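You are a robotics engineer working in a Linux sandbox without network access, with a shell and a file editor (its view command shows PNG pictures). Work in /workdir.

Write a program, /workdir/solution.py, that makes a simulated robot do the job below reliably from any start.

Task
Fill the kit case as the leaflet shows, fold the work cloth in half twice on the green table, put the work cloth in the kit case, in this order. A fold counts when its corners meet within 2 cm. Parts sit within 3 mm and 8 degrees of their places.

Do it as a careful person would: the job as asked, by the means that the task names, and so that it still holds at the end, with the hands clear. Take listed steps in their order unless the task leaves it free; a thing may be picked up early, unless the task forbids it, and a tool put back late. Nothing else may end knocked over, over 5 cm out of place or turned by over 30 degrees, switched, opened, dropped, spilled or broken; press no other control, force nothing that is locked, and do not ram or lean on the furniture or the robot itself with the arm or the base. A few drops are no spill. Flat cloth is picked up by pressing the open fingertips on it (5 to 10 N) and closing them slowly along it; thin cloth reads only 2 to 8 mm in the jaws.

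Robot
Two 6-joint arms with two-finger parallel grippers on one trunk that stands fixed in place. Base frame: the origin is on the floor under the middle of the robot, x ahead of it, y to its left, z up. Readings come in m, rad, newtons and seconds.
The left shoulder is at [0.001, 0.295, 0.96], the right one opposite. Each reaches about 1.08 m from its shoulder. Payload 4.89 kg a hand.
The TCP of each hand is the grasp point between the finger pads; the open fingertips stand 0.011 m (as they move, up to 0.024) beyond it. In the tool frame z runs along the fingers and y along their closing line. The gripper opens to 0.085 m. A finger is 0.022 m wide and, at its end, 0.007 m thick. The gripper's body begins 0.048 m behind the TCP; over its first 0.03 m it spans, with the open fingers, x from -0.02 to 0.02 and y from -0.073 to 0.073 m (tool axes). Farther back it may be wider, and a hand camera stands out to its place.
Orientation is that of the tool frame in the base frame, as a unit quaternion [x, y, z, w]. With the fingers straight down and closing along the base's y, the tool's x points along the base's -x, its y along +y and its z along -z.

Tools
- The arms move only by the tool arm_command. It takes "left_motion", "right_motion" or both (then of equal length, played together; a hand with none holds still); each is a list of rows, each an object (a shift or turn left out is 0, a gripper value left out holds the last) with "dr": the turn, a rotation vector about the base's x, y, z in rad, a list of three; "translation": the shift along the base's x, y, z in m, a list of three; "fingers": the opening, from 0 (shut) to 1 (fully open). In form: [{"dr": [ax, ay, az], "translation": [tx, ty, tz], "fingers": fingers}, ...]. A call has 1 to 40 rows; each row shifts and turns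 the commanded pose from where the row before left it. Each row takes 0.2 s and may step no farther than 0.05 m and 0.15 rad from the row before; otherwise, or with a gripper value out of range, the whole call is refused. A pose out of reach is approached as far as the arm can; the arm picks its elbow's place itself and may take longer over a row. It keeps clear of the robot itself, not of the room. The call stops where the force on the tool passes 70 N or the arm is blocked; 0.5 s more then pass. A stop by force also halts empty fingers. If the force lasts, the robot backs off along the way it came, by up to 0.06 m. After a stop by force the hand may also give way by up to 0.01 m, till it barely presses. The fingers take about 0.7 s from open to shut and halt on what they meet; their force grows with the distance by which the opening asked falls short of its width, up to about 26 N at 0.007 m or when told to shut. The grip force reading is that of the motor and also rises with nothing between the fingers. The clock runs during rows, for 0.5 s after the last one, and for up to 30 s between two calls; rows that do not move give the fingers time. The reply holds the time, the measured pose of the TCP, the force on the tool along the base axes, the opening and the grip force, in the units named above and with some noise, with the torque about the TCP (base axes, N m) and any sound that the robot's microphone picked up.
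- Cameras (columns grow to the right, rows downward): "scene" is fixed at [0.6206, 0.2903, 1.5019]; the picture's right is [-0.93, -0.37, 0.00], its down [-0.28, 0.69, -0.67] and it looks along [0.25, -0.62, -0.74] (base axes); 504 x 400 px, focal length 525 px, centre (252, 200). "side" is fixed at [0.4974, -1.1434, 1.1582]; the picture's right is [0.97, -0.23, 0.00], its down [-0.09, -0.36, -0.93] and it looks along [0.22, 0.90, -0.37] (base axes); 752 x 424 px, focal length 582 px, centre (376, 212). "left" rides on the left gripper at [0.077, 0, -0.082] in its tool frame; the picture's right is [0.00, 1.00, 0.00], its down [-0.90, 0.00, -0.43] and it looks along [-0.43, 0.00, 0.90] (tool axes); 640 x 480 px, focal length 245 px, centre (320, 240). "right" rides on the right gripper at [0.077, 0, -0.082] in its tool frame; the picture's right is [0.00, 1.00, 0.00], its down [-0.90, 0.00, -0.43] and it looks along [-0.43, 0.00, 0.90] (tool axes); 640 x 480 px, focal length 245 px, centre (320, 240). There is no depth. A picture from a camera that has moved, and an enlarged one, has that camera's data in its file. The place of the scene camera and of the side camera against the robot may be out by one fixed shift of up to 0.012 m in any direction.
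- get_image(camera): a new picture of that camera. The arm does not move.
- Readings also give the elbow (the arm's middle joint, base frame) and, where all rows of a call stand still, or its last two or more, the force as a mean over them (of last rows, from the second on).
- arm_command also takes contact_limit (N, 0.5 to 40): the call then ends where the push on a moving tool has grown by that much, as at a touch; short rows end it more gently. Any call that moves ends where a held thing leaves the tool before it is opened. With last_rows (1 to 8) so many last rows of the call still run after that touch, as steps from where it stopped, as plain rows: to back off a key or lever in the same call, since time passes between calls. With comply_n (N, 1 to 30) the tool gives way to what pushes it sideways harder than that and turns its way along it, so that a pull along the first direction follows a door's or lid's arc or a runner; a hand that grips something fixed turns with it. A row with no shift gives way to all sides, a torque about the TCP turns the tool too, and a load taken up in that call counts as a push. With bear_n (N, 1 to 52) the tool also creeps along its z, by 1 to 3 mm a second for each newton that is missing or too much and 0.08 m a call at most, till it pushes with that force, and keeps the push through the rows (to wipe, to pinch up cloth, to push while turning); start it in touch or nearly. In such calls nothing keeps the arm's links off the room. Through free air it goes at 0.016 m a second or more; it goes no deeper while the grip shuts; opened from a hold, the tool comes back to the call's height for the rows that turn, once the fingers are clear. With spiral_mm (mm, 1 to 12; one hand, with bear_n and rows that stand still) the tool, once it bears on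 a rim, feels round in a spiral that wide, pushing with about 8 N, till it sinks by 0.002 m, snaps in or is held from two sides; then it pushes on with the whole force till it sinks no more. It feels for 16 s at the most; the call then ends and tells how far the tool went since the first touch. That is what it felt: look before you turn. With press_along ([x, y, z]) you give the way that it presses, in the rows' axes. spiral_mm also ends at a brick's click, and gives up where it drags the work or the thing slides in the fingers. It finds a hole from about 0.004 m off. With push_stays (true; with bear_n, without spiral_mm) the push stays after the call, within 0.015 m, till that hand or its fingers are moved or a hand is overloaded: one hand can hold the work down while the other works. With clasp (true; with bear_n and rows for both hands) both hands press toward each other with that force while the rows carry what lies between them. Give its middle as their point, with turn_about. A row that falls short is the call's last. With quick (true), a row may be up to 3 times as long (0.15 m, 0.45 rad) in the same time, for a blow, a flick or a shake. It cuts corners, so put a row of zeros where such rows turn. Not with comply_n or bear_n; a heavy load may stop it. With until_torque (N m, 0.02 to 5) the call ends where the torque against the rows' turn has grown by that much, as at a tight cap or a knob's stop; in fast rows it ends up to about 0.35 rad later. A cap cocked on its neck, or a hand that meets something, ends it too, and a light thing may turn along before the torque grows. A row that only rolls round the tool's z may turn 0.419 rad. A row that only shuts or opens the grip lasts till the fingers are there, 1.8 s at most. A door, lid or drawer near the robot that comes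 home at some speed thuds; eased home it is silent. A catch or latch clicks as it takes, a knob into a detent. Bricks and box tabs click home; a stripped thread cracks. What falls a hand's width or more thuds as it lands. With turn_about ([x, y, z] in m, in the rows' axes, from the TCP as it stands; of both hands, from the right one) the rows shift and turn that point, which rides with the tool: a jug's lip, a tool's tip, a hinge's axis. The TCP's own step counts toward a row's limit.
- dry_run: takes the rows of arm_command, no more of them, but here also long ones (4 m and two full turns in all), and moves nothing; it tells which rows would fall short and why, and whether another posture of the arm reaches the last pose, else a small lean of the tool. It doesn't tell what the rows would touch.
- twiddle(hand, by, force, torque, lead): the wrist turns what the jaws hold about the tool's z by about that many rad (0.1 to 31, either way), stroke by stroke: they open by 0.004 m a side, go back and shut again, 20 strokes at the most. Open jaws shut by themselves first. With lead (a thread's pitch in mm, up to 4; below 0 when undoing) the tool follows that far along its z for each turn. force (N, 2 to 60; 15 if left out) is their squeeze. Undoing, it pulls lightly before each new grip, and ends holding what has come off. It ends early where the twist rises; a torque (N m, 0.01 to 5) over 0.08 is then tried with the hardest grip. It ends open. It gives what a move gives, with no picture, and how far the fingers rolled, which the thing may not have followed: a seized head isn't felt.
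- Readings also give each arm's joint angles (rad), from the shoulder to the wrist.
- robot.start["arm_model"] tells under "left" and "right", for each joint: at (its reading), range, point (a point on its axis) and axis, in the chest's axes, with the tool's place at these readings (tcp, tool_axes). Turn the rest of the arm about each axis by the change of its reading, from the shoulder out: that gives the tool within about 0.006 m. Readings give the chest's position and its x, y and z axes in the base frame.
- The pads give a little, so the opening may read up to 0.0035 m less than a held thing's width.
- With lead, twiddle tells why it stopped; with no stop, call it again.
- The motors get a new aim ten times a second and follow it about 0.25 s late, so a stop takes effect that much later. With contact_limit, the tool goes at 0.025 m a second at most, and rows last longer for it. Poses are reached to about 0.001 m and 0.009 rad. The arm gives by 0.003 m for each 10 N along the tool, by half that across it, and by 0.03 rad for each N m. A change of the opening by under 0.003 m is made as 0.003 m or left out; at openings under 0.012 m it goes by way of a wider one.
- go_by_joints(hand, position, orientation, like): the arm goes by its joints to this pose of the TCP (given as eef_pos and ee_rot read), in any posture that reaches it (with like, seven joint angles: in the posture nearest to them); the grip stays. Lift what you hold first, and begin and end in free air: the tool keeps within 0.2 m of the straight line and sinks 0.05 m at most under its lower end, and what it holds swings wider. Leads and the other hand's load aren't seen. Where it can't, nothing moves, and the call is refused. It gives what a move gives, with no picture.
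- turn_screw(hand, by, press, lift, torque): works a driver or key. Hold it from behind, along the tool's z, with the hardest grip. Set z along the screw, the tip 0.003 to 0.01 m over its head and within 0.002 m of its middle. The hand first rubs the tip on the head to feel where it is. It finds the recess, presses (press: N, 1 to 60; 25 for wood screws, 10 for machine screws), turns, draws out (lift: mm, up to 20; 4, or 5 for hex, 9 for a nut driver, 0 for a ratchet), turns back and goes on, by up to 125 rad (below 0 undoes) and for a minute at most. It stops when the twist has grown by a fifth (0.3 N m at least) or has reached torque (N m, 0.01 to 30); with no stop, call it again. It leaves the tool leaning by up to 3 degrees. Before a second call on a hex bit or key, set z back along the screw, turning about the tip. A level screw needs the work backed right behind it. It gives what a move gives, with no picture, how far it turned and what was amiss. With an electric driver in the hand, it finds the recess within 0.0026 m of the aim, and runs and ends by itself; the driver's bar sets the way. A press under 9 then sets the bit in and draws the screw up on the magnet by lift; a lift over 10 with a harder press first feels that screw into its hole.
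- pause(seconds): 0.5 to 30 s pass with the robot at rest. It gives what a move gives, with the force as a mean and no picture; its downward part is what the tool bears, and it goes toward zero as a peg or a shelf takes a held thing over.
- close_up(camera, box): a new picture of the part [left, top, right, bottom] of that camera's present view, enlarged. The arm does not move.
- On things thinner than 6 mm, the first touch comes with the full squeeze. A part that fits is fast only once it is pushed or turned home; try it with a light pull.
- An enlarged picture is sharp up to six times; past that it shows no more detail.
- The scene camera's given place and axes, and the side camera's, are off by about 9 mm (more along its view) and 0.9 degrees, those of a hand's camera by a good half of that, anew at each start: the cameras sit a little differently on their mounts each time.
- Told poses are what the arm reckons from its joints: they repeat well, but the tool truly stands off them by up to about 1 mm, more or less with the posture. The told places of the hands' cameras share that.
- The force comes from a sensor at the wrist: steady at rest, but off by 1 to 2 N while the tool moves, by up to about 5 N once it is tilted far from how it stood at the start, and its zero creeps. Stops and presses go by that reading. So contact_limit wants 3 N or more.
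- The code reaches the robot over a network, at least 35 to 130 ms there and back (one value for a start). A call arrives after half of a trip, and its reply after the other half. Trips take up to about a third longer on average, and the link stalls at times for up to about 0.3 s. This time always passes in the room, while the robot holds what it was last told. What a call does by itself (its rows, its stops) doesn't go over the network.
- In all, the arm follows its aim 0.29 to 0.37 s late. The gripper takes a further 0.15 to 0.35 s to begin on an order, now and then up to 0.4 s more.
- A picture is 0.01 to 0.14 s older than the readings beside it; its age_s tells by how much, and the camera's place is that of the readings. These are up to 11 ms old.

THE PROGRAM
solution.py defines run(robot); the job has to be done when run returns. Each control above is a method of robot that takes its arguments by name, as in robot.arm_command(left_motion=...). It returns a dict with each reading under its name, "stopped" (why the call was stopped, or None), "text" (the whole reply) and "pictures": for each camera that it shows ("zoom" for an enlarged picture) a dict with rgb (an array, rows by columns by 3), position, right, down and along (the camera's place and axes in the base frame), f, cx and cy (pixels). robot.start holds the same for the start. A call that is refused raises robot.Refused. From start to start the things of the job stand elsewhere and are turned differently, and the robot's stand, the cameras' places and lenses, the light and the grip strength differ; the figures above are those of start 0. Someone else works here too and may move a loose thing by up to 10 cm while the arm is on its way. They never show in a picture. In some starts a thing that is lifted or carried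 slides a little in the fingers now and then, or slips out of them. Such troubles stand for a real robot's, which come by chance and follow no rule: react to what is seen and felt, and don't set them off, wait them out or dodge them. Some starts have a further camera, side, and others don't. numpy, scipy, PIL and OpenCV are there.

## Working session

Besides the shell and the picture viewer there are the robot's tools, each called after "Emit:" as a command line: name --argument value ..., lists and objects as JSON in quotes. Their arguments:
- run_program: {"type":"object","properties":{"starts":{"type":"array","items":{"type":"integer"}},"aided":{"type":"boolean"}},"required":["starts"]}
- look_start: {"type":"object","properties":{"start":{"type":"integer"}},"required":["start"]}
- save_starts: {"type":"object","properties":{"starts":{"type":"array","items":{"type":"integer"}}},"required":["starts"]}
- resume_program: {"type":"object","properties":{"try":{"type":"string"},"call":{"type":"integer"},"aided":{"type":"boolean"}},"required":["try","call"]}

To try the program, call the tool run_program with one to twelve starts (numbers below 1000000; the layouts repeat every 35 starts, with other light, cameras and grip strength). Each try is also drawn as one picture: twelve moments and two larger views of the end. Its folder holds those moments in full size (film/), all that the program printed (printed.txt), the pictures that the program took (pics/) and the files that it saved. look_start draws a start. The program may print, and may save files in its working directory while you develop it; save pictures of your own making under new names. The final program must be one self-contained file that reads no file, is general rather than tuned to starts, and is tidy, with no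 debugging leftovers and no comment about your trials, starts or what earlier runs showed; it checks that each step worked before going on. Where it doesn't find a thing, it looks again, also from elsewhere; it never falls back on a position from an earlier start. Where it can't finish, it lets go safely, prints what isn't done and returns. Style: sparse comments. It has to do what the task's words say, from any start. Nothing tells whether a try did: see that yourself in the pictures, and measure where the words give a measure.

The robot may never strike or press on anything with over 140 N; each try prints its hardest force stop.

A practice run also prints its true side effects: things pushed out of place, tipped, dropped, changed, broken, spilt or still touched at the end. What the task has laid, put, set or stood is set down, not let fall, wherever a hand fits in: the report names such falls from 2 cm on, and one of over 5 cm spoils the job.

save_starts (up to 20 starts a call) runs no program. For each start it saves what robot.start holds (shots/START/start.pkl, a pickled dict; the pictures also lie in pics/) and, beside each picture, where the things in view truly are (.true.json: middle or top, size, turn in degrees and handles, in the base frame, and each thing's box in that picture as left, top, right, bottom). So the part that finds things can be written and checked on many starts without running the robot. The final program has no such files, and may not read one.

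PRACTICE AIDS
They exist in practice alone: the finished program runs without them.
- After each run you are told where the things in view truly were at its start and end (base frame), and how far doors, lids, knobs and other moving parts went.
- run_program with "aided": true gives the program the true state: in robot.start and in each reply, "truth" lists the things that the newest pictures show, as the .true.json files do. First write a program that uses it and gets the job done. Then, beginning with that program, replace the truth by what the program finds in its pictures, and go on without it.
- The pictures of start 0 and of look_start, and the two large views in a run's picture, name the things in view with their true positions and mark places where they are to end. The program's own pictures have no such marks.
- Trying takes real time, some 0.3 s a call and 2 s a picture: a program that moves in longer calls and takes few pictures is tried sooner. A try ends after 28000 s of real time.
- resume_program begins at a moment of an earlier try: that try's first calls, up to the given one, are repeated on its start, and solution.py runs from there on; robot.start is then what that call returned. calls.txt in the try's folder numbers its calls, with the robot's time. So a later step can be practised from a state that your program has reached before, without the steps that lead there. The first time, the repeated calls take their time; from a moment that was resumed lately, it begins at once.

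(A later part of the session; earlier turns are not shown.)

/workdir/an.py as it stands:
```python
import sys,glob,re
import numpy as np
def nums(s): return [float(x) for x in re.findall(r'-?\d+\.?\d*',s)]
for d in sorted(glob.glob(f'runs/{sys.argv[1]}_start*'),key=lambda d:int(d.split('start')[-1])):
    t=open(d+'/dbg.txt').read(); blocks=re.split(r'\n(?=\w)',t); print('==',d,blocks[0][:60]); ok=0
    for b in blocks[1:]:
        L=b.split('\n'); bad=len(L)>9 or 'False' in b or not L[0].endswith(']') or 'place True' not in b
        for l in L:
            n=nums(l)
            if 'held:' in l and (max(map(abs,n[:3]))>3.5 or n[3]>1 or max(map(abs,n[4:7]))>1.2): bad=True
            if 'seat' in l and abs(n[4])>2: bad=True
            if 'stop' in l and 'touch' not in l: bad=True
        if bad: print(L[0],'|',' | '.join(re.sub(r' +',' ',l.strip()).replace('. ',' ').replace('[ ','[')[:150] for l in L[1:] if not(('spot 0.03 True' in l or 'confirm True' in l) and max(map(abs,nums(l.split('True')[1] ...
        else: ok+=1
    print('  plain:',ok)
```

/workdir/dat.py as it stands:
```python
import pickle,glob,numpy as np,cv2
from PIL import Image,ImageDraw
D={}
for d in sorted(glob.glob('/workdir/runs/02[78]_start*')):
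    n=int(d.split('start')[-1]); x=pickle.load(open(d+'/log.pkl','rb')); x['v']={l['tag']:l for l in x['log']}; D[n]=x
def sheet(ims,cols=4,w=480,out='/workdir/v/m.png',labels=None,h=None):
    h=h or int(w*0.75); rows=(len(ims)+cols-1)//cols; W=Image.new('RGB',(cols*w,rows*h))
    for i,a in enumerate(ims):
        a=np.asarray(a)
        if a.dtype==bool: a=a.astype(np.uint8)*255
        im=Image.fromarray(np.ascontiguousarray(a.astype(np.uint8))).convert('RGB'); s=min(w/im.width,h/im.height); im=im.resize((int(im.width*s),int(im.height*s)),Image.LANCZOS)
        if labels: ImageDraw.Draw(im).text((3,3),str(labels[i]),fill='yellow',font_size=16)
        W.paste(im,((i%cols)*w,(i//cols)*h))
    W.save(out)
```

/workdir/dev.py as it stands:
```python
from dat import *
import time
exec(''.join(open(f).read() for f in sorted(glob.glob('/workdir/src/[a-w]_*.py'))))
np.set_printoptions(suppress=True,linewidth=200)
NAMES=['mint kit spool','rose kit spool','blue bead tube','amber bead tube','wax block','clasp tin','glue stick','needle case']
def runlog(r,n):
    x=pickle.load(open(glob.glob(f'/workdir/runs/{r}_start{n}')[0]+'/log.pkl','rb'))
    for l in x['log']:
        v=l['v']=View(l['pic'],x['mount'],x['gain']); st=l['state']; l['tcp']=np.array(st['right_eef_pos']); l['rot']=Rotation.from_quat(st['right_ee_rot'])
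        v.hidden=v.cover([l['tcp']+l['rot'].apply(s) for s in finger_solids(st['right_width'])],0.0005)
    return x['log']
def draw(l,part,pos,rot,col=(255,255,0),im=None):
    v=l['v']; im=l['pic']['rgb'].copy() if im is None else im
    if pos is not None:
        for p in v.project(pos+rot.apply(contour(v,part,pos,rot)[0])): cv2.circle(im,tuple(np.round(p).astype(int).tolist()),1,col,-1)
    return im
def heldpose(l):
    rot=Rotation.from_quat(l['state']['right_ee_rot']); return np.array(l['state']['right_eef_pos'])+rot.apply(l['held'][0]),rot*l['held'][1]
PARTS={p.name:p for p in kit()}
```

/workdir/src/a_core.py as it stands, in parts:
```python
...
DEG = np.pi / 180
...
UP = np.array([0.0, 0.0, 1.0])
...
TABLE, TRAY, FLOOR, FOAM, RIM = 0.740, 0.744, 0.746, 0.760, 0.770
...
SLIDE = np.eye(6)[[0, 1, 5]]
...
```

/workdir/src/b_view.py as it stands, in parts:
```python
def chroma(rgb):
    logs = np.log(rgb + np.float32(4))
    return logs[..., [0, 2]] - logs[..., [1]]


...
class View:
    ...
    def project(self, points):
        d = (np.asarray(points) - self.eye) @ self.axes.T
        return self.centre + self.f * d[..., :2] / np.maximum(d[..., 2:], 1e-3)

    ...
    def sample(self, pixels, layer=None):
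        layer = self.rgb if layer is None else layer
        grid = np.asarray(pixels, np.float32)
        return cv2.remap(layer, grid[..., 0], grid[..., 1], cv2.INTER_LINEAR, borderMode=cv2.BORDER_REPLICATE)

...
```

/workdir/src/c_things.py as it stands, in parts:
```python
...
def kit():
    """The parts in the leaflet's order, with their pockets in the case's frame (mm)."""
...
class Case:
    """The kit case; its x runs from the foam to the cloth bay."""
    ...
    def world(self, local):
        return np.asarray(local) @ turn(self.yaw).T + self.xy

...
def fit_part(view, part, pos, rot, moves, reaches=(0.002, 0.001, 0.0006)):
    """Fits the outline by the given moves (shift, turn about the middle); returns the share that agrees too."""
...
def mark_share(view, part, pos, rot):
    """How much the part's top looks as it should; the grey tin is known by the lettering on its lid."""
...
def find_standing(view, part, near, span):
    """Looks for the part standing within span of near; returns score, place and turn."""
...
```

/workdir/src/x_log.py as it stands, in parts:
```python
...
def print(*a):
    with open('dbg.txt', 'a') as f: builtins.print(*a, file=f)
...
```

Emit:
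run_program --starts '[1,2,5,14,18,33]' --aided true

```text
start 1: the program ran to its end; ended at 45 s after 33 calls; force stops 0; side effects: none; picture: runs/032_start1/film.png
truly, at the start (base frame, m): kit case middle [0.78, -0.268, 0.755], turned -96.0 degrees; amber bead tube middle [0.797, -0.079, 0.772], turned -85.0 degrees; rose kit spool middle [0.733, -0.084, 0.766], turned -85.0 degrees; mint kit spool middle [0.791, -0.013, 0.766], turned -85.0 degrees; blue bead tube middle [0.728, -0.018, 0.772], turned -85.0 degrees; clasp tin middle [0.661, -0.089, 0.759], turned -85.0 degrees; needle case middle [0.855, -0.074, 0.77], turned -85.0 degrees; glue stick middle [0.849, -0.008, 0.775], turned -85.0 degrees; wax block middle [0.656, -0.022, 0.76], turned 5.0 degrees; work cloth middle [0.752, -0.542, 0.741], its own corners [[0.64, -0.387, 0.741], [0.598, -0.644, 0.741], [0.857, -0.69, 0.741], [0.898, -0.433, 0.741]], 100% lying open; green table top [0.9, -0.095, 0.74], turned -90.0 degrees; kit case top [0.844, -0.275, 0.746], turned -96.0 degrees; goods tray middle [0.748, -0.05, 0.746], turned -85.0 degrees; teal t-shirt middle [0.757, 0.267, 0.762], its own corners (two of the hem, then the upper outer ends) [[0.706, 0.26, 0.745], [0.725, 0.269, 0.742], [0.795, 0.21, 0.741], [0.673, 0.345, 0.741]], the middle of its top edge [0.805, 0.311, 0.742], 23% lying open
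truly, at the end (base frame, m): kit case middle [0.78, -0.268, 0.755], turned -96.0 degrees; amber bead tube middle [0.797, -0.079, 0.772], turned -85.0 degrees; rose kit spool middle [0.733, -0.084, 0.766], turned -85.0 degrees; mint kit spool middle [0.791, -0.013, 0.766], turned -85.0 degrees; blue bead tube middle [0.728, -0.018, 0.772], turned -85.0 degrees; clasp tin middle [0.661, -0.089, 0.759], turned -85.0 degrees; needle case middle [0.855, -0.074, 0.77], turned -85.0 degrees; glue stick middle [0.849, -0.008, 0.775], turned -85.0 degrees; wax block middle [0.656, -0.022, 0.76], turned 5.0 degrees; work cloth middle [0.752, -0.542, 0.741], its own corners [[0.64, -0.387, 0.741], [0.598, -0.644, 0.741], [0.857, -0.69, 0.741], [0.898, -0.433, 0.741]], 100% lying open; green table top [0.9, -0.095, 0.74], turned -90.0 degrees; kit case top [0.844, -0.275, 0.746], turned -96.0 degrees; goods tray middle [0.748, -0.05, 0.746], turned -85.0 degrees; kit leaflet middle [1.122, -0.22, 0.873], turned -90.0 degrees; teal t-shirt middle [0.757, 0.267, 0.762], its own corners (two of the hem, then the upper outer ends) [[0.706, 0.26, 0.745], [0.725, 0.269, 0.742], [0.795, 0.21, 0.741], [0.673, 0.345, 0.741]], the middle of its top edge [0.805, 0.311, 0.742], 23% lying open
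TROUBLE not all parts were found

start 2: the program ran to its end; ended at 277 s after 175 calls; force stops 0; side effects: none; picture: runs/032_start2/film.png
truly, at the start (base frame, m): kit case middle [0.787, -0.156, 0.755], turned -85.0 degrees; amber bead tube middle [0.833, 0.022, 0.772], turned -89.0 degrees; rose kit spool middle [0.769, 0.02, 0.766], turned -89.0 degrees; mint kit spool middle [0.831, 0.088, 0.766], turned -89.0 degrees; blue bead tube middle [0.767, 0.086, 0.772], turned -89.0 degrees; clasp tin middle [0.697, 0.019, 0.759], turned -89.0 degrees; needle case middle [0.891, 0.023, 0.77], turned -89.0 degrees; glue stick middle [0.889, 0.089, 0.775], turned -89.0 degrees; wax block middle [0.695, 0.086, 0.76], turned 1.0 degrees; work cloth middle [0.732, -0.448, 0.741], its own corners [[0.61, -0.301, 0.741], [0.586, -0.56, 0.741], [0.847, -0.588, 0.741], [0.872, -0.329, 0.741]], 100% lying open; green table top [0.9, 0.005, 0.74], turned -90.0 degrees; kit case top [0.851, -0.15, 0.746], turned -85.0 degrees; goods tray middle [0.786, 0.053, 0.746], turned -89.0 degrees; calculator middle [0.45, -0.73, 0.81], turned 174.0 degrees; teal t-shirt middle [0.757, 0.367, 0.762], its own corners (two of the hem, then the upper outer ends) [[0.706, 0.36, 0.745], [0.725, 0.369, 0.742], [0.795, 0.31, 0.741], [0.673, 0.445, 0.741]], the middle of its top edge [0.805, 0.411, 0.742], 23% lying open
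truly, at the end (base frame, m): kit case middle [0.787, -0.152, 0.755], turned -84.0 degrees; amber bead tube middle [0.718, -0.086, 0.774], turned -84.0 degrees; rose kit spool middle [0.723, -0.132, 0.768], turned -84.0 degrees; mint kit spool middle [0.728, -0.184, 0.768], turned -84.0 degrees; blue bead tube middle [0.733, -0.23, 0.774], turned -85.0 degrees; clasp tin middle [0.657, -0.096, 0.761], turned -84.0 degrees; needle case middle [0.663, -0.146, 0.772], turned -84.0 degrees; glue stick middle [0.667, -0.182, 0.777], turned -84.0 degrees; wax block middle [0.671, -0.232, 0.762], turned -83.0 degrees; work cloth middle [0.732, -0.448, 0.741], its own corners [[0.61, -0.301, 0.741], [0.586, -0.56, 0.741], [0.847, -0.588, 0.741], [0.872, -0.329, 0.741]], 100% lying open; green table top [0.9, 0.005, 0.74], turned -90.0 degrees; kit case top [0.85, -0.146, 0.746], turned -84.0 degrees; goods tray middle [0.786, 0.053, 0.746], turned -89.0 degrees; kit leaflet middle [1.077, -0.095, 0.873], turned -93.0 degrees; teal t-shirt middle [0.757, 0.367, 0.762], its own corners (two of the hem, then the upper outer ends) [[0.706, 0.36, 0.745], [0.725, 0.369, 0.742], [0.795, 0.31, 0.741], [0.673, 0.445, 0.741]], the middle of its top edge [0.805, 0.411, 0.742], 23% lying open

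start 5: the program ran to its end; ended at 267 s after 178 calls; force stops 0; side effects: none; picture: runs/032_start5/film.png
truly, at the start (base frame, m): kit case middle [0.75, -0.205, 0.755], turned -95.0 degrees; amber bead tube middle [0.787, -0.031, 0.772], turned -91.0 degrees; rose kit spool middle [0.723, -0.029, 0.766], turned -91.0 degrees; mint kit spool middle [0.788, 0.035, 0.766], turned -91.0 degrees; blue bead tube middle [0.724, 0.037, 0.772], turned -91.0 degrees; clasp tin middle [0.651, -0.027, 0.759], turned -91.0 degrees; needle case middle [0.845, -0.031, 0.77], turned -91.0 degrees; glue stick middle [0.846, 0.035, 0.775], turned -91.0 degrees; wax block middle [0.652, 0.04, 0.76], turned -1.0 degrees; work cloth middle [0.825, -0.493, 0.741], its own corners [[0.713, -0.338, 0.741], [0.672, -0.595, 0.741], [0.93, -0.64, 0.741], [0.972, -0.384, 0.741]], 100% lying open; green table top [0.9, -0.045, 0.74], turned -90.0 degrees; kit case top [0.814, -0.211, 0.746], turned -95.0 degrees; goods tray middle [0.742, 0.003, 0.746], turned -91.0 degrees; teal t-shirt middle [0.757, 0.317, 0.762], its own corners (two of the hem, then the upper outer ends) [[0.706, 0.31, 0.745], [0.725, 0.319, 0.742], [0.795, 0.26, 0.741], [0.673, 0.395, 0.741]], the middle of its top edge [0.805, 0.361, 0.742], 23% lying open
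truly, at the end (base frame, m): kit case middle [0.744, -0.204, 0.755], turned -95.0 degrees; amber bead tube middle [0.689, -0.127, 0.774], turned -95.0 degrees; rose kit spool middle [0.685, -0.172, 0.768], turned -95.0 degrees; mint kit spool middle [0.68, -0.224, 0.768], turned -94.0 degrees; blue bead tube middle [0.676, -0.27, 0.774], turned -95.0 degrees; clasp tin middle [0.628, -0.125, 0.761], turned -95.0 degrees; needle case middle [0.622, -0.175, 0.772], turned -104.0 degrees; glue stick middle [0.62, -0.211, 0.777], turned -95.0 degrees; wax block middle [0.616, -0.259, 0.762], turned -95.0 degrees; work cloth middle [0.825, -0.493, 0.741], its own corners [[0.713, -0.338, 0.741], [0.672, -0.595, 0.741], [0.93, -0.64, 0.741], [0.972, -0.384, 0.741]], 100% lying open; green table top [0.9, -0.045, 0.74], turned -90.0 degrees; kit case top [0.807, -0.209, 0.746], turned -95.0 degrees; goods tray middle [0.742, 0.003, 0.746], turned -91.0 degrees; kit leaflet middle [1.094, -0.177, 0.873], turned -93.0 degrees; teal t-shirt middle [0.757, 0.317, 0.762], its own corners (two of the hem, then the upper outer ends) [[0.706, 0.31, 0.745], [0.725, 0.319, 0.742], [0.795, 0.26, 0.741], [0.673, 0.395, 0.741]], the middle of its top edge [0.805, 0.361, 0.742], 23% lying open

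start 14: the program ran to its end; ended at 174 s after 124 calls; force stops 0; side effects: kt wax is still touched; picture: runs/032_start14/film.png
truly, at the start (base frame, m): kit case middle [0.842, -0.213, 0.755], turned -95.0 degrees; amber bead tube middle [0.866, -0.032, 0.772], turned -88.0 degrees; rose kit spool middle [0.802, -0.035, 0.766], turned -88.0 degrees; mint kit spool middle [0.863, 0.034, 0.766], turned -88.0 degrees; blue bead tube middle [0.799, 0.031, 0.772], turned -88.0 degrees; clasp tin middle [0.73, -0.037, 0.759], turned -88.0 degrees; needle case middle [0.924, -0.03, 0.77], turned -88.0 degrees; glue stick middle [0.921, 0.036, 0.775], turned -88.0 degrees; wax block middle [0.727, 0.03, 0.76], turned 2.0 degrees; work cloth middle [0.789, -0.461, 0.741], its own corners [[0.654, -0.326, 0.741], [0.653, -0.586, 0.741], [0.916, -0.591, 0.741], [0.917, -0.331, 0.741]], 100% lying open; green table top [0.95, -0.045, 0.74], turned -90.0 degrees; kit case top [0.905, -0.218, 0.746], turned -95.0 degrees; goods tray middle [0.819, -0.001, 0.746], turned -88.0 degrees; teal t-shirt middle [0.808, 0.317, 0.762], its own corners (two of the hem, then the upper outer ends) [[0.756, 0.31, 0.745], [0.775, 0.318, 0.742], [0.845, 0.259, 0.741], [0.723, 0.395, 0.741]], the middle of its top edge [0.855, 0.361, 0.742], 23% lying open
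truly, at the end (base frame, m): kit case middle [0.841, -0.215, 0.755], turned -94.0 degrees; amber bead tube middle [0.786, -0.138, 0.774], turned -95.0 degrees; rose kit spool middle [0.781, -0.183, 0.768], turned -94.0 degrees; mint kit spool middle [0.778, -0.236, 0.768], turned -94.0 degrees; blue bead tube middle [0.774, -0.282, 0.774], turned -95.0 degrees; clasp tin middle [0.73, -0.037, 0.759], turned -88.0 degrees; needle case middle [0.924, -0.03, 0.77], turned -88.0 degrees; glue stick middle [0.921, 0.036, 0.775], turned -88.0 degrees; wax block middle [0.712, -0.266, 0.778], turned 86.0 degrees; work cloth middle [0.789, -0.461, 0.741], its own corners [[0.654, -0.326, 0.741], [0.653, -0.586, 0.741], [0.916, -0.591, 0.741], [0.917, -0.331, 0.741]], 100% lying open; green table top [0.95, -0.045, 0.74], turned -90.0 degrees; kit case top [0.905, -0.22, 0.746], turned -94.0 degrees; goods tray middle [0.819, -0.001, 0.746], turned -88.0 degrees; kit leaflet middle [1.133, -0.155, 0.873], turned -87.0 degrees
TROUBLE stuck

start 18: the program ran to its end; ended at 236 s after 169 calls; force stops 0; side effects: none; picture: runs/032_start18/film.png
truly, at the start (base frame, m): kit case middle [0.832, -0.191, 0.755], turned -88.0 degrees; amber bead tube middle [0.851, -0.033, 0.772], turned -90.0 degrees; rose kit spool middle [0.787, -0.033, 0.766], turned -90.0 degrees; mint kit spool middle [0.851, 0.033, 0.766], turned -90.0 degrees; blue bead tube middle [0.787, 0.033, 0.772], turned -90.0 degrees; clasp tin middle [0.715, -0.032, 0.759], turned -90.0 degrees; needle case middle [0.909, -0.033, 0.77], turned -90.0 degrees; glue stick middle [0.909, 0.033, 0.775], turned -90.0 degrees; wax block middle [0.715, 0.035, 0.76], turned 0.0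 degrees; work cloth middle [0.865, -0.46, 0.741], its own corners [[0.724, -0.331, 0.741], [0.734, -0.591, 0.741], [0.997, -0.585, 0.741], [0.986, -0.325, 0.741]], 100% lying open; green table top [0.95, -0.045, 0.74], turned -90.0 degrees; kit case top [0.896, -0.189, 0.746], turned -88.0 degrees; goods tray middle [0.805, 0.0, 0.746], turned -90.0 degrees; teal t-shirt middle [0.807, 0.317, 0.762], its own corners (two of the hem, then the upper outer ends) [[0.756, 0.31, 0.745], [0.775, 0.319, 0.742], [0.845, 0.26, 0.741], [0.723, 0.395, 0.741]], the middle of its top edge [0.855, 0.361, 0.742], 23% lying open
truly, at the end (base frame, m): kit case middle [0.804, -0.2, 0.755], turned -87.0 degrees; amber bead tube middle [0.739, -0.131, 0.774], turned -87.0 degrees; rose kit spool middle [0.741, -0.177, 0.768], turned -87.0 degrees; mint kit spool middle [0.744, -0.228, 0.768], turned -87.0 degrees; blue bead tube middle [0.746, -0.274, 0.774], turned -87.0 degrees; clasp tin middle [0.679, -0.138, 0.761], turned -87.0 degrees; needle case middle [0.681, -0.188, 0.772], turned -87.0 degrees; glue stick middle [0.683, -0.224, 0.777], turned -88.0 degrees; wax block middle [0.684, -0.272, 0.762], turned -87.0 degrees; work cloth middle [0.865, -0.46, 0.741], its own corners [[0.724, -0.331, 0.741], [0.734, -0.591, 0.741], [0.997, -0.585, 0.741], [0.986, -0.325, 0.741]], 100% lying open; green table top [0.95, -0.045, 0.74], turned -90.0 degrees; kit case top [0.868, -0.197, 0.746], turned -87.0 degrees; goods tray middle [0.805, 0.0, 0.746], turned -90.0 degrees; kit leaflet middle [1.145, -0.207, 0.873], turned -89.0 degrees

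start 33: the program ran to its end; ended at 267 s after 178 calls; force stops 0; side effects: none; picture: runs/032_start33/film.png
truly, at the start (base frame, m): kit case middle [0.81, -0.209, 0.755], turned -99.0 degrees; amber bead tube middle [0.851, -0.033, 0.772], turned -90.0 degrees; rose kit spool middle [0.787, -0.033, 0.766], turned -90.0 degrees; mint kit spool middle [0.851, 0.033, 0.766], turned -90.0 degrees; blue bead tube middle [0.787, 0.033, 0.772], turned -90.0 degrees; clasp tin middle [0.715, -0.032, 0.759], turned -90.0 degrees; needle case middle [0.909, -0.033, 0.77], turned -90.0 degrees; glue stick middle [0.909, 0.033, 0.775], turned -90.0 degrees; wax block middle [0.715, 0.035, 0.76], turned 0.0 degrees; work cloth middle [0.777, -0.484, 0.741], its own corners [[0.654, -0.338, 0.741], [0.632, -0.597, 0.741], [0.893, -0.623, 0.741], [0.915, -0.364, 0.741]], 100% lying open; green table top [0.95, -0.045, 0.74], turned -90.0 degrees; kit case top [0.873, -0.219, 0.746], turned -99.0 degrees; goods tray middle [0.805, 0.0, 0.746], turned -90.0 degrees
truly, at the end (base frame, m): kit case middle [0.811, -0.208, 0.755], turned -98.0 degrees; amber bead tube middle [0.76, -0.127, 0.774], turned -99.0 degrees; rose kit spool middle [0.754, -0.173, 0.768], turned -99.0 degrees; mint kit spool middle [0.746, -0.224, 0.768], turned -97.0 degrees; blue bead tube middle [0.74, -0.27, 0.774], turned -98.0 degrees; clasp tin middle [0.7, -0.123, 0.761], turned -100.0 degrees; needle case middle [0.692, -0.172, 0.772], turned -99.0 degrees; glue stick middle [0.686, -0.208, 0.777], turned -101.0 degrees; wax block middle [0.68, -0.256, 0.762], turned 82.0 degrees; work cloth middle [0.777, -0.484, 0.741], its own corners [[0.654, -0.338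, 0.741], [0.632, -0.597, 0.741], [0.893, -0.623, 0.741], [0.915, -0.364, 0.741]], 100% lying open; green table top [0.95, -0.045, 0.74], turned -90.0 degrees; kit case top [0.874, -0.217, 0.746], turned -98.0 degrees; goods tray middle [0.805, 0.0, 0.746], turned -90.0 degrees; kit leaflet middle [1.124, -0.067, 0.873], turned -90.0 degrees
```

```bash
cd /workdir && python3 an.py 032
```

```text
== runs/032_start1 mount [-1.1 -0.7 -8. ] case [ 0.7803 -0.2671] -6.4
TROUBLE not all parts were found | 
  plain: 0
== runs/032_start2 mount [ 4.2 -0.2  0.8] case [ 0.7878 -0.1562] 5.7
mint spool [24] | pick True w 28.7 [4.1 0 48.4] [47 0 9.] 51 | case True [-0.2 -0.1] 0.03 | held: model [-0.4 -0.3 -0.2] tilt 0 fit shift [-0 -1.1 0.1] turn 0.0 share 0.58 w 28.7 | [39] stop: touch [-0.2 0.6 0.5] | [42] stop: stopped in row 4 (right hand): it sank and bears again, or is held from two sides; the commanded pose is now the measured one [0.5 0 0.8] [ | seat pre [0.1 -0.3] [0.1 -0.6 -0.2] [0.5 0 0.8]
rose spool [44] | pick True w 28.7 [0.3 -0 49.2] [47 0 0.] 51 | case True [1.1 -0.4] 0.01 | held: model [-0.1 -1.1 -0.7] tilt 0 fit shift [0 -1.1 -0.3] turn 0.0 share 0.6 w 28.7 | [59] stop: touch [0.5 0.2 0.9] | [62] stop: stopped in row 4 (right hand): it sank and bears again, or is held from two sides; the commanded pose is now the measured one [0.5 0.1 1.4] | seat pre [-0.1 -0.6] [-1.1 -0.1 0 ] [0.5 0.1 1.4]
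amber bead tube [81] | pick True w 21.9 [0.9 -0 49.5] [62 0 3.] 66 | case True [1.3 0.6] 0.18 | held: model [-0.6 -1.3 -0.6] tilt 0 fit shift [-0 -1.1 0.2] turn 0.0 share 0.58 w 21.9 | [96] stop: touch [0.6 -0.1 -0.6] | [99] stop: None [-0.2 -3.5 5.6] ['the right tool went since the first touch: [-0.005, 0.0023, 0.0]'] | seat pre [0.3 -0.1] [-5.4 2.2 -0.3] [-0.2 -3.5 5.6]
clasp tin [118] | pick True w 42.0 [0.2 0 37.1] [92 0 0.] 96 | case True [0.9 -0.1] -0.03 | held: model [0.5 -1.6 0.2] tilt 1 fit shift [0 -0.6 0 ] turn -0.0 share 0.68 w 42.0 | [133] stop: touch [0.5 0.1 0.7] | seat pre [0.9 0.2] [-0.2 -0.1 3 ] [0.5 0.1 0.7]
glue stick [135] | pick True w 16.0 [8.5 0 47.9] [47 0 18.] 51 | case True [-0.7 0.6] -0.05 | held: model [-1.6 -2.1 -0.3] tilt 0 fit shift [0 -0.7 0.6] turn 0.0 share 0.51 w 16.0 | [150] stop: touch [-0.2 0 0.7] | [153] stop: stopped in row 4 (right hand): it sank and bears again, or is held from two sides; the commanded pose is now the measured one [0.1 0.8 1 ] | seat pre [-0.1 -0.2] [-0.2 -0.1 -0 ] [0.1 0.8 1 ]
needle case [155] | pick True w 16.0 [6.7 0 48.3] [2 0 15.] 6 | case True [0.9 0.9] -0.3 | held: model [-0.3 -0.7 0.2] tilt 0 fit shift [0 -0.8 0.4] turn 0.0 share 0.49 w 16.0 | [170] stop: touch [0.8 0.3 1.9] | seat pre [-0.2 -0 ] [-0.4 0.5 -0 ] [0.8 0.3 1.9] | 
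  plain: 2
== runs/032_start5 mount [-1.4 -0.   1.9] case [ 0.7499 -0.2035] -4.6
amber bead tube [75] | pick True w 22.0 [0.3 0 49.5] [74 0 0.] 70 | case True [1.1 -0.3] 0.09 | held: model [0 -0 -0.1] tilt 0 fit shift [0 0.5 0.2] turn 0.0 share 0.51 w 22.0 | [90] stop: touch [-0.1 0.2 -0.6] | [93] stop: None [3.1 -0.4 4.6] ['the right tool went since the first touch: [-0.0018, -0.0053, 0.0]'] | seat pre [-0.4 0.6] [-1.5 -5 -0.1] [3.1 -0.4 4.6]
wax block [95] | spot 0.03 False [5.1 0.8 0 ] tilt 0 | spot 0.13 True [4.9 1 0 ] tilt 0 | pick True w 24.1 [0.5 0 42.4] [-1 0 0.] -95 | case True [-0.7 -2.9] 0.01 | held: model [-0.8 0.9 -0.2] tilt 0 fit shift [-0 0.3 1.7] turn 0.0 share 0.4 w 24.1 | [116] stop: touch [0.1 0.3 1.2] | seat pre [0.2 -0.7] [0.4 -0.4 -0.1] [0.1 0.3 1.2]
glue stick [135] | pick True w 16.1 [2.8 -0 50 ] [44 0 6.] 40 | case True [-3.2 0.7] -0.0 | held: model [-1.7 -0.8 -0.2] tilt 0 fit shift [0 0.3 0.1] turn 0.0 share 0.33 w 16.1 | [150] stop: touch [0 -0.6 0.4] | [153] stop: stopped in row 4 (right hand): it sank and bears again, or is held from two sides; the commanded pose is now the measured one [0.1 -0.1 1. | seat pre [-0.6 -0.3] [-0.6 -0.1 -0.1] [0.1 -0.1 1.1]
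needle case [155] | pick True w 16.1 [0.1 -0 49.7] [44 0 0.] 40 | case True [0.1 1.7] 0.2 | held: model [-0.8 -0.5 -0.7] tilt 0 fit shift [0 0.8 -0.9] turn -0.0 share 0.47 w 15.7 | [170] stop: touch [0.1 -0.1 -0.1] | [173] stop: None [-0.7 -3.6 6.4] ['the right tool went since the first touch: [-0.0051, 0.0026, -0.0001]'] | seat pre [-0.4 -0.5] [-4.9 2.8 -0.6] [-0.7 -3.6 6.4] | 
  plain: 4
== runs/032_start14 mount [ 4.4 -2.2  3. ] case [ 0.8393 -0.2131] -4.8
mint spool [27] | pick True w 28.8 [4.1 -0 48.5] [47 0 9.] 40 | case True [0.6 0.1] -0.02 | held: model [-2.1 -1 -0.4] tilt 1 fit shift [0 0.4 0.3] turn 0.0 share 0.61 w 28.8 | [42] stop: touch [-1.1 -0.9 1.6] | [45] stop: stopped in row 4 (right hand): it sank and bears again, or is held from two sides; the commanded pose is now the measured one [-1.1 -0.8 2  | seat pre [0.4 1 ] [0.5 1.9 0.1] [-1.1 -0.8 2 ]
wax block [98] | spot 0.03 False [-4.5 -0.4 0 ] tilt 0 | spot 0.13 True [0.6 -0.4 0 ] tilt 0 | spot 0.03 True [-5.4 -1 0 ] tilt 0 | confirm True [-4.8 -1.2 0 ] tilt 0 share 0.58 | pick True w 24.0 [-0.4 -0 42.1] [3 0 0.] 85 | case True [0.2 0.8] -0.1 | held: model [-1.5 -4.8 0.4] tilt 1 fit shift [0 0.5 -1.1] turn 0.0 share 0.29 w 24.0 | [119] stop: touch [0.2 -0.2 1 ] | [122] stop: None [1.9 -1.8 6.6] ['the right tool went since the first touch: [-0.0021, -0.0046, 0.0]']
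TROUBLE stuck | 
  plain: 3
== runs/032_start18 mount [ 2.  -1.3  8.2] case [ 0.805  -0.2025] 2.9
mint spool [24] | pick True w 28.8 [2.8 -0 48.4] [45 0 6.] 48 | case True [-0.1 0.2] 0.01 | held: model [0.2 0.6 -0.3] tilt 0 fit shift [0 -0.5 -0 ] turn 0.0 share 0.58 w 28.8 | [39] stop: touch [-1.2 -0.4 0.8] | [42] stop: stopped in row 4 (right hand): it sank and bears again, or is held from two sides; the commanded pose is now the measured one [-0.4 -0.9 0. | seat pre [0.2 -0.2] [0.2 0.6 0 ] [-0.4 -0.9 0.3]
wax block [95] | pick True w 23.9 [0.4 0 42.5] [0 0 0.] -87 | case True [-0.6 0.1] -0.04 | held: model [-0.4 -0.4 -0.3] tilt 0 fit shift [-0 1 2.1] turn 0.0 share 0.26 w 23.9 | [110] stop: touch [0.2 -0.3 0.7] | seat pre [-0.1 -0.5] [-0.3 0.4 0.2] [0.2 -0.3 0.7]
glue stick [129] | pick True w 16.1 [8.9 0 47.8] [45 0 18.] 48 | case True [-3 0.2] 0.43 | held: model [-0.8 -1 0.2] tilt 0 fit shift [-0 0.1 0.8] turn 0.0 share 0.42 w 16.1 | [144] stop: touch [-0.4 -1.3 0.1] | [147] stop: stopped in row 4 (right hand): it sank and bears again, or is held from two sides; the commanded pose is now the measured one [-0.7 -0.6 0 | seat pre [0.1 -0.3] [-0.4 -0.6 0 ] [-0.7 -0.6 0.8]
needle case [149] | pick True w 16.1 [5.3 0 49.6] [0 0 12.] 3 | case True [1.3 1 ] -0.19 | held: model [-0.6 -0.1 -0.1] tilt 0 fit shift [0 0.2 -0.5] turn 0.0 share 0.43 w 16.1 | [164] stop: touch [0.5 -0.5 0.4] | seat pre [0.1 0 ] [0.1 -0.1 -0.1] [0.5 -0.5 0.4] | 
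  plain: 4
== runs/032_start33 mount [-3.3 -4.8 -5.7] case [ 0.8105 -0.2077] -9.0
rose spool [44] | pick True w 28.8 [0.2 0 47.8] [45 0 0.] 36 | case True [0.1 -0.1] -0.07 | held: model [0.5 0.2 -0.1] tilt 0 fit shift [0 0.3 -0.1] turn 0.0 share 0.69 w 28.8 | [59] stop: touch [0 -0.2 0.2] | [62] stop: stopped in row 4 (right hand): it sank and bears again, or is held from two sides; the commanded pose is now the measured one [-0.3 -0.1 0. | seat pre [0.6 0 ] [-0.2 0.5 -0.1] [-0.3 -0.1 0.4]
wax block [98] | spot 0.03 True [-3.9 0.9 0 ] tilt 0 | confirm True [-3.5 1.1 0 ] tilt 0 share 0.47 | pick True w 24.1 [-0.1 0 42.1] [-1 0 0.] 81 | case True [-0.5 1 ] -0.21 | held: model [-0.6 -3.5 0.2] tilt 1 fit shift [0 0.4 0.5] turn 0.0 share 0.36 w 24.1 | [113] stop: touch [0 0 0.8] | [116] stop: stopped in row 4 (right hand): it sank and bears again, or is held from two sides; the commanded pose is now the measured one [-0.4 0.2 1. | seat pre [0.6 0.4] [3.2 -4.5 -0.1] [-0.4 0.2 1.6]
glue stick [135] | pick True w 15.5 [5.8 0 48.9] [30 0 15.] 20 | case True [-2.2 0.7] 0.92 | held: model [-0.9 -0.6 -0.1] tilt 0 fit shift [0 0.6 0.6] turn 0.0 share 0.44 w 15.5 | [150] stop: touch [0.2 -0.5 -1.2] | [153] stop: None [3 -1.3 4.9] ['the right tool went since the first touch: [-0.0016, -0.0052, 0.0]'] | seat pre [-0.2 -0.7] [-1.2 -5.2 -0 ] [3 -1.3 4.9]
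needle case [155] | pick True w 15.8 [6.2 0 48.8] [0 0 12.] -9 | case True [0.5 0.7] 1.43 | held: model [-0.6 0.3 0 ] tilt 0 fit shift [0 0.2 -0.1] turn 0.0 share 0.35 w 15.8 | [170] stop: touch [0.1 -0.4 0.3] | [173] stop: stopped in row 4 (right hand): it sank and bears again, or is held from two sides; the commanded pose is now the measured one [-0.4 0 0 ]  | seat pre [-1.1 0.1] [-1.7 -2.9 0.1] [-0.4 0 0 ] | 
  plain: 4
```

```bash
cd /workdir && cat > t9.py <<'E'
from dev import *
ims=[]; lab=[]
for n in(2,5,14,18,33):
    L=runlog('032',n)
    for a,l in zip(L,L[1:]):
        if l['tag'].startswith('place') and a['tag']==l['tag'] and l['state']['right_width']<0.06:
            part=PARTS[l['tag'][6:]]; pos,rot=heldpose(l); c=Case(*l['case']); t=l['T'][NAMES[list(PARTS).index(part.name)]]
            print(n,part.name,'depth',round((FOAM-pos[2])*1e3,1),'off',((pos[:2]-c.world(part.pocket))*1e3).round(1),'tilt',round(np.degrees(np.arccos(rot.apply(UP)[2])),1),t['tilt'])
            ims.append(draw(l,part,pos,rot)[40:400,140:500]); lab.append(f'{n} {part.name} {(FOAM-pos[2])*1e3:.1f}')
sheet(ims,6,320,h=320,labels=lab)
L=runlog('032',1)
for l in L[7:]:
    print([round(find_standing(l['v'],p,(0.76,-0.06),0.17)[0],2) for p in kit()])
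E
python3 t9.py
```

```text
2 mint spool depth -1.5 off [ 0.  -0.1] tilt 0.2 0
2 rose spool depth -1.4 off [-0.4 -0.3] tilt 0.1 1
2 amber bead tube depth -0.6 off [-0.2 -0.1] tilt 0.3 0
2 glue stick depth -1.8 off [-0.1 -0.3] tilt 0.1 0
5 amber bead tube depth -1.2 off [0.8 0.3] tilt 0.4 0
5 glue stick depth -1.1 off [-0.1  0.1] tilt 0.4 0
5 needle case depth 0.8 off [0.  0.2] tilt 0.4 0
14 mint spool depth -2.1 off [0.3 0.9] tilt 0.3 0
14 wax block depth -2.2 off [0.4 0. ] tilt 0.4 1
14 wax block depth -2.0 off [-1.7 -4.2] tilt 0.7 1
18 mint spool depth -1.7 off [0.7 0.3] tilt 0.1 0
18 glue stick depth -1.8 off [ 0.1 -0.6] tilt 0.3 0
33 rose spool depth -1.0 off [0.2 0.2] tilt 0.3 0
33 wax block depth -2.2 off [0.8 0.4] tilt 0.5 0
33 glue stick depth -1.0 off [ 0.  -0.5] tilt 0.5 0
33 needle case depth -1.9 off [-0.2  0.5] tilt 0.1 0
[np.float64(0.28), np.float64(0.26), np.float64(0.67), np.float64(0.86), np.float64(0.1), 0.0, np.float64(0.47), np.float64(0.8)]
[np.float64(0.51), np.float64(0.44), np.float64(0.66), np.float64(0.48), np.float64(0.18), np.float64(0.63), np.float64(0.39), np.float64(0.36)]
[np.float64(0.33), np.float64(0.29), np.float64(0.74), np.float64(0.68), np.float64(0.1), np.float64(0.23), np.float64(0.49), np.float64(0.8)]
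[np.float64(0.18), np.float64(0.25), np.float64(0.48), np.float64(0.6), np.float64(0.11), np.float64(0.15), np.float64(0.46), np.float64(0.79)]
```

View /workdir/v/m.png

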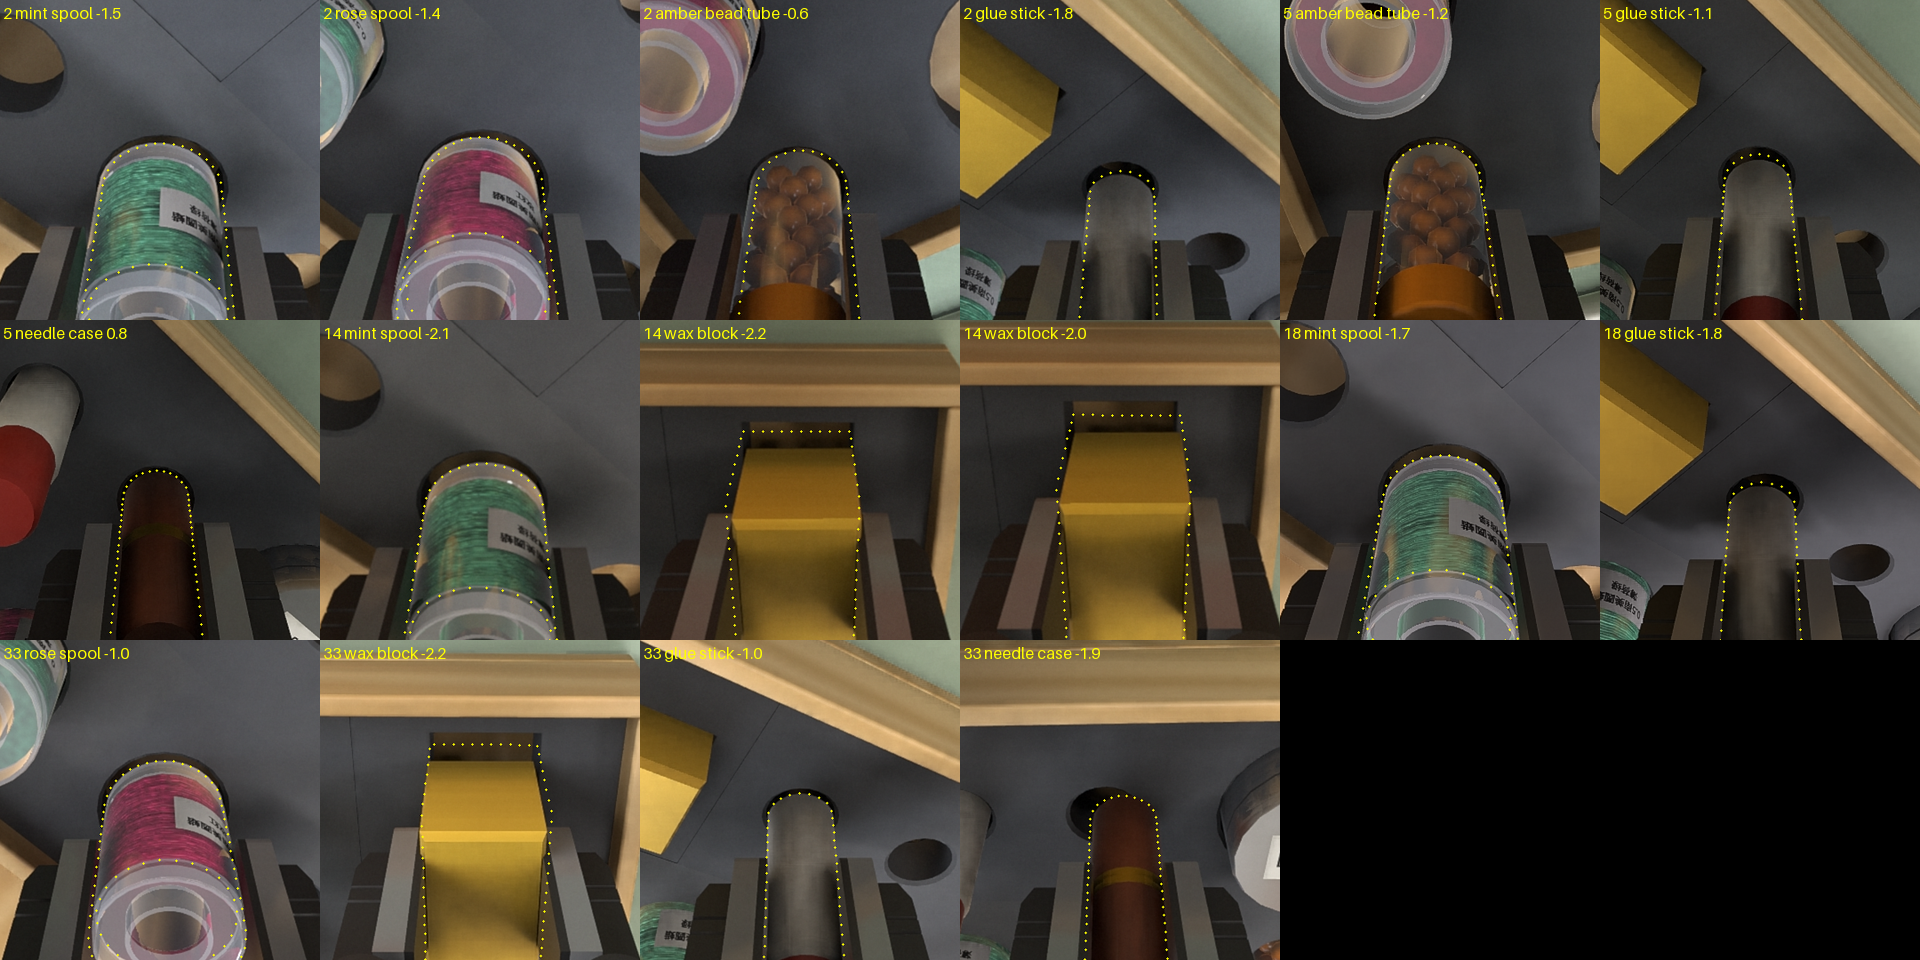

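```bash
cd /workdir && cat > t9.py <<'E'
from dev import *
ims=[]; lab=[]
L=runlog('032',1)
for l in L[7:9]:
    for i in(4,5):
        p=kit()[i]; c=np.array(l['T'][NAMES[i]]['centre'])-UP*p.height/2; rot=Rotation.from_rotvec(UP*(l['T'][NAMES[i]]['yaw']+90)*DEG); v=l['v']
        pos,rot,sh=fit_part(v,p,c,rot,SLIDE); px=v.project(pos+UP*p.height); rgb=v.sample(px[None,None]+[[[0,8]]])[0,0]
        print(p.name,sh,mark_share(v,p,pos,rot),rgb,chroma(rgb))
    ims.append(l['pic']['rgb'])
sheet(ims,2,640)
E
python3 t9.py
```

```text
wax block 0.25 0.0 [230.60869 222.5261  129.74582] [ 0.03505898 -0.5269189 ]
clasp tin 0.2916666666666667 0.0 [230.60869 228.79999 227.35754] [ 0.00773954 -0.0062151 ]
wax block 0.7083333333333334 0.3271428346633911 [230.60869 228.45381 142.45529] [ 0.00922775 -0.46197128]
clasp tin 0.6666666666666666 0.9582456946372986 [227.63269 227.48586 227.48508] [ 0.00063419 -0.00000334]
```

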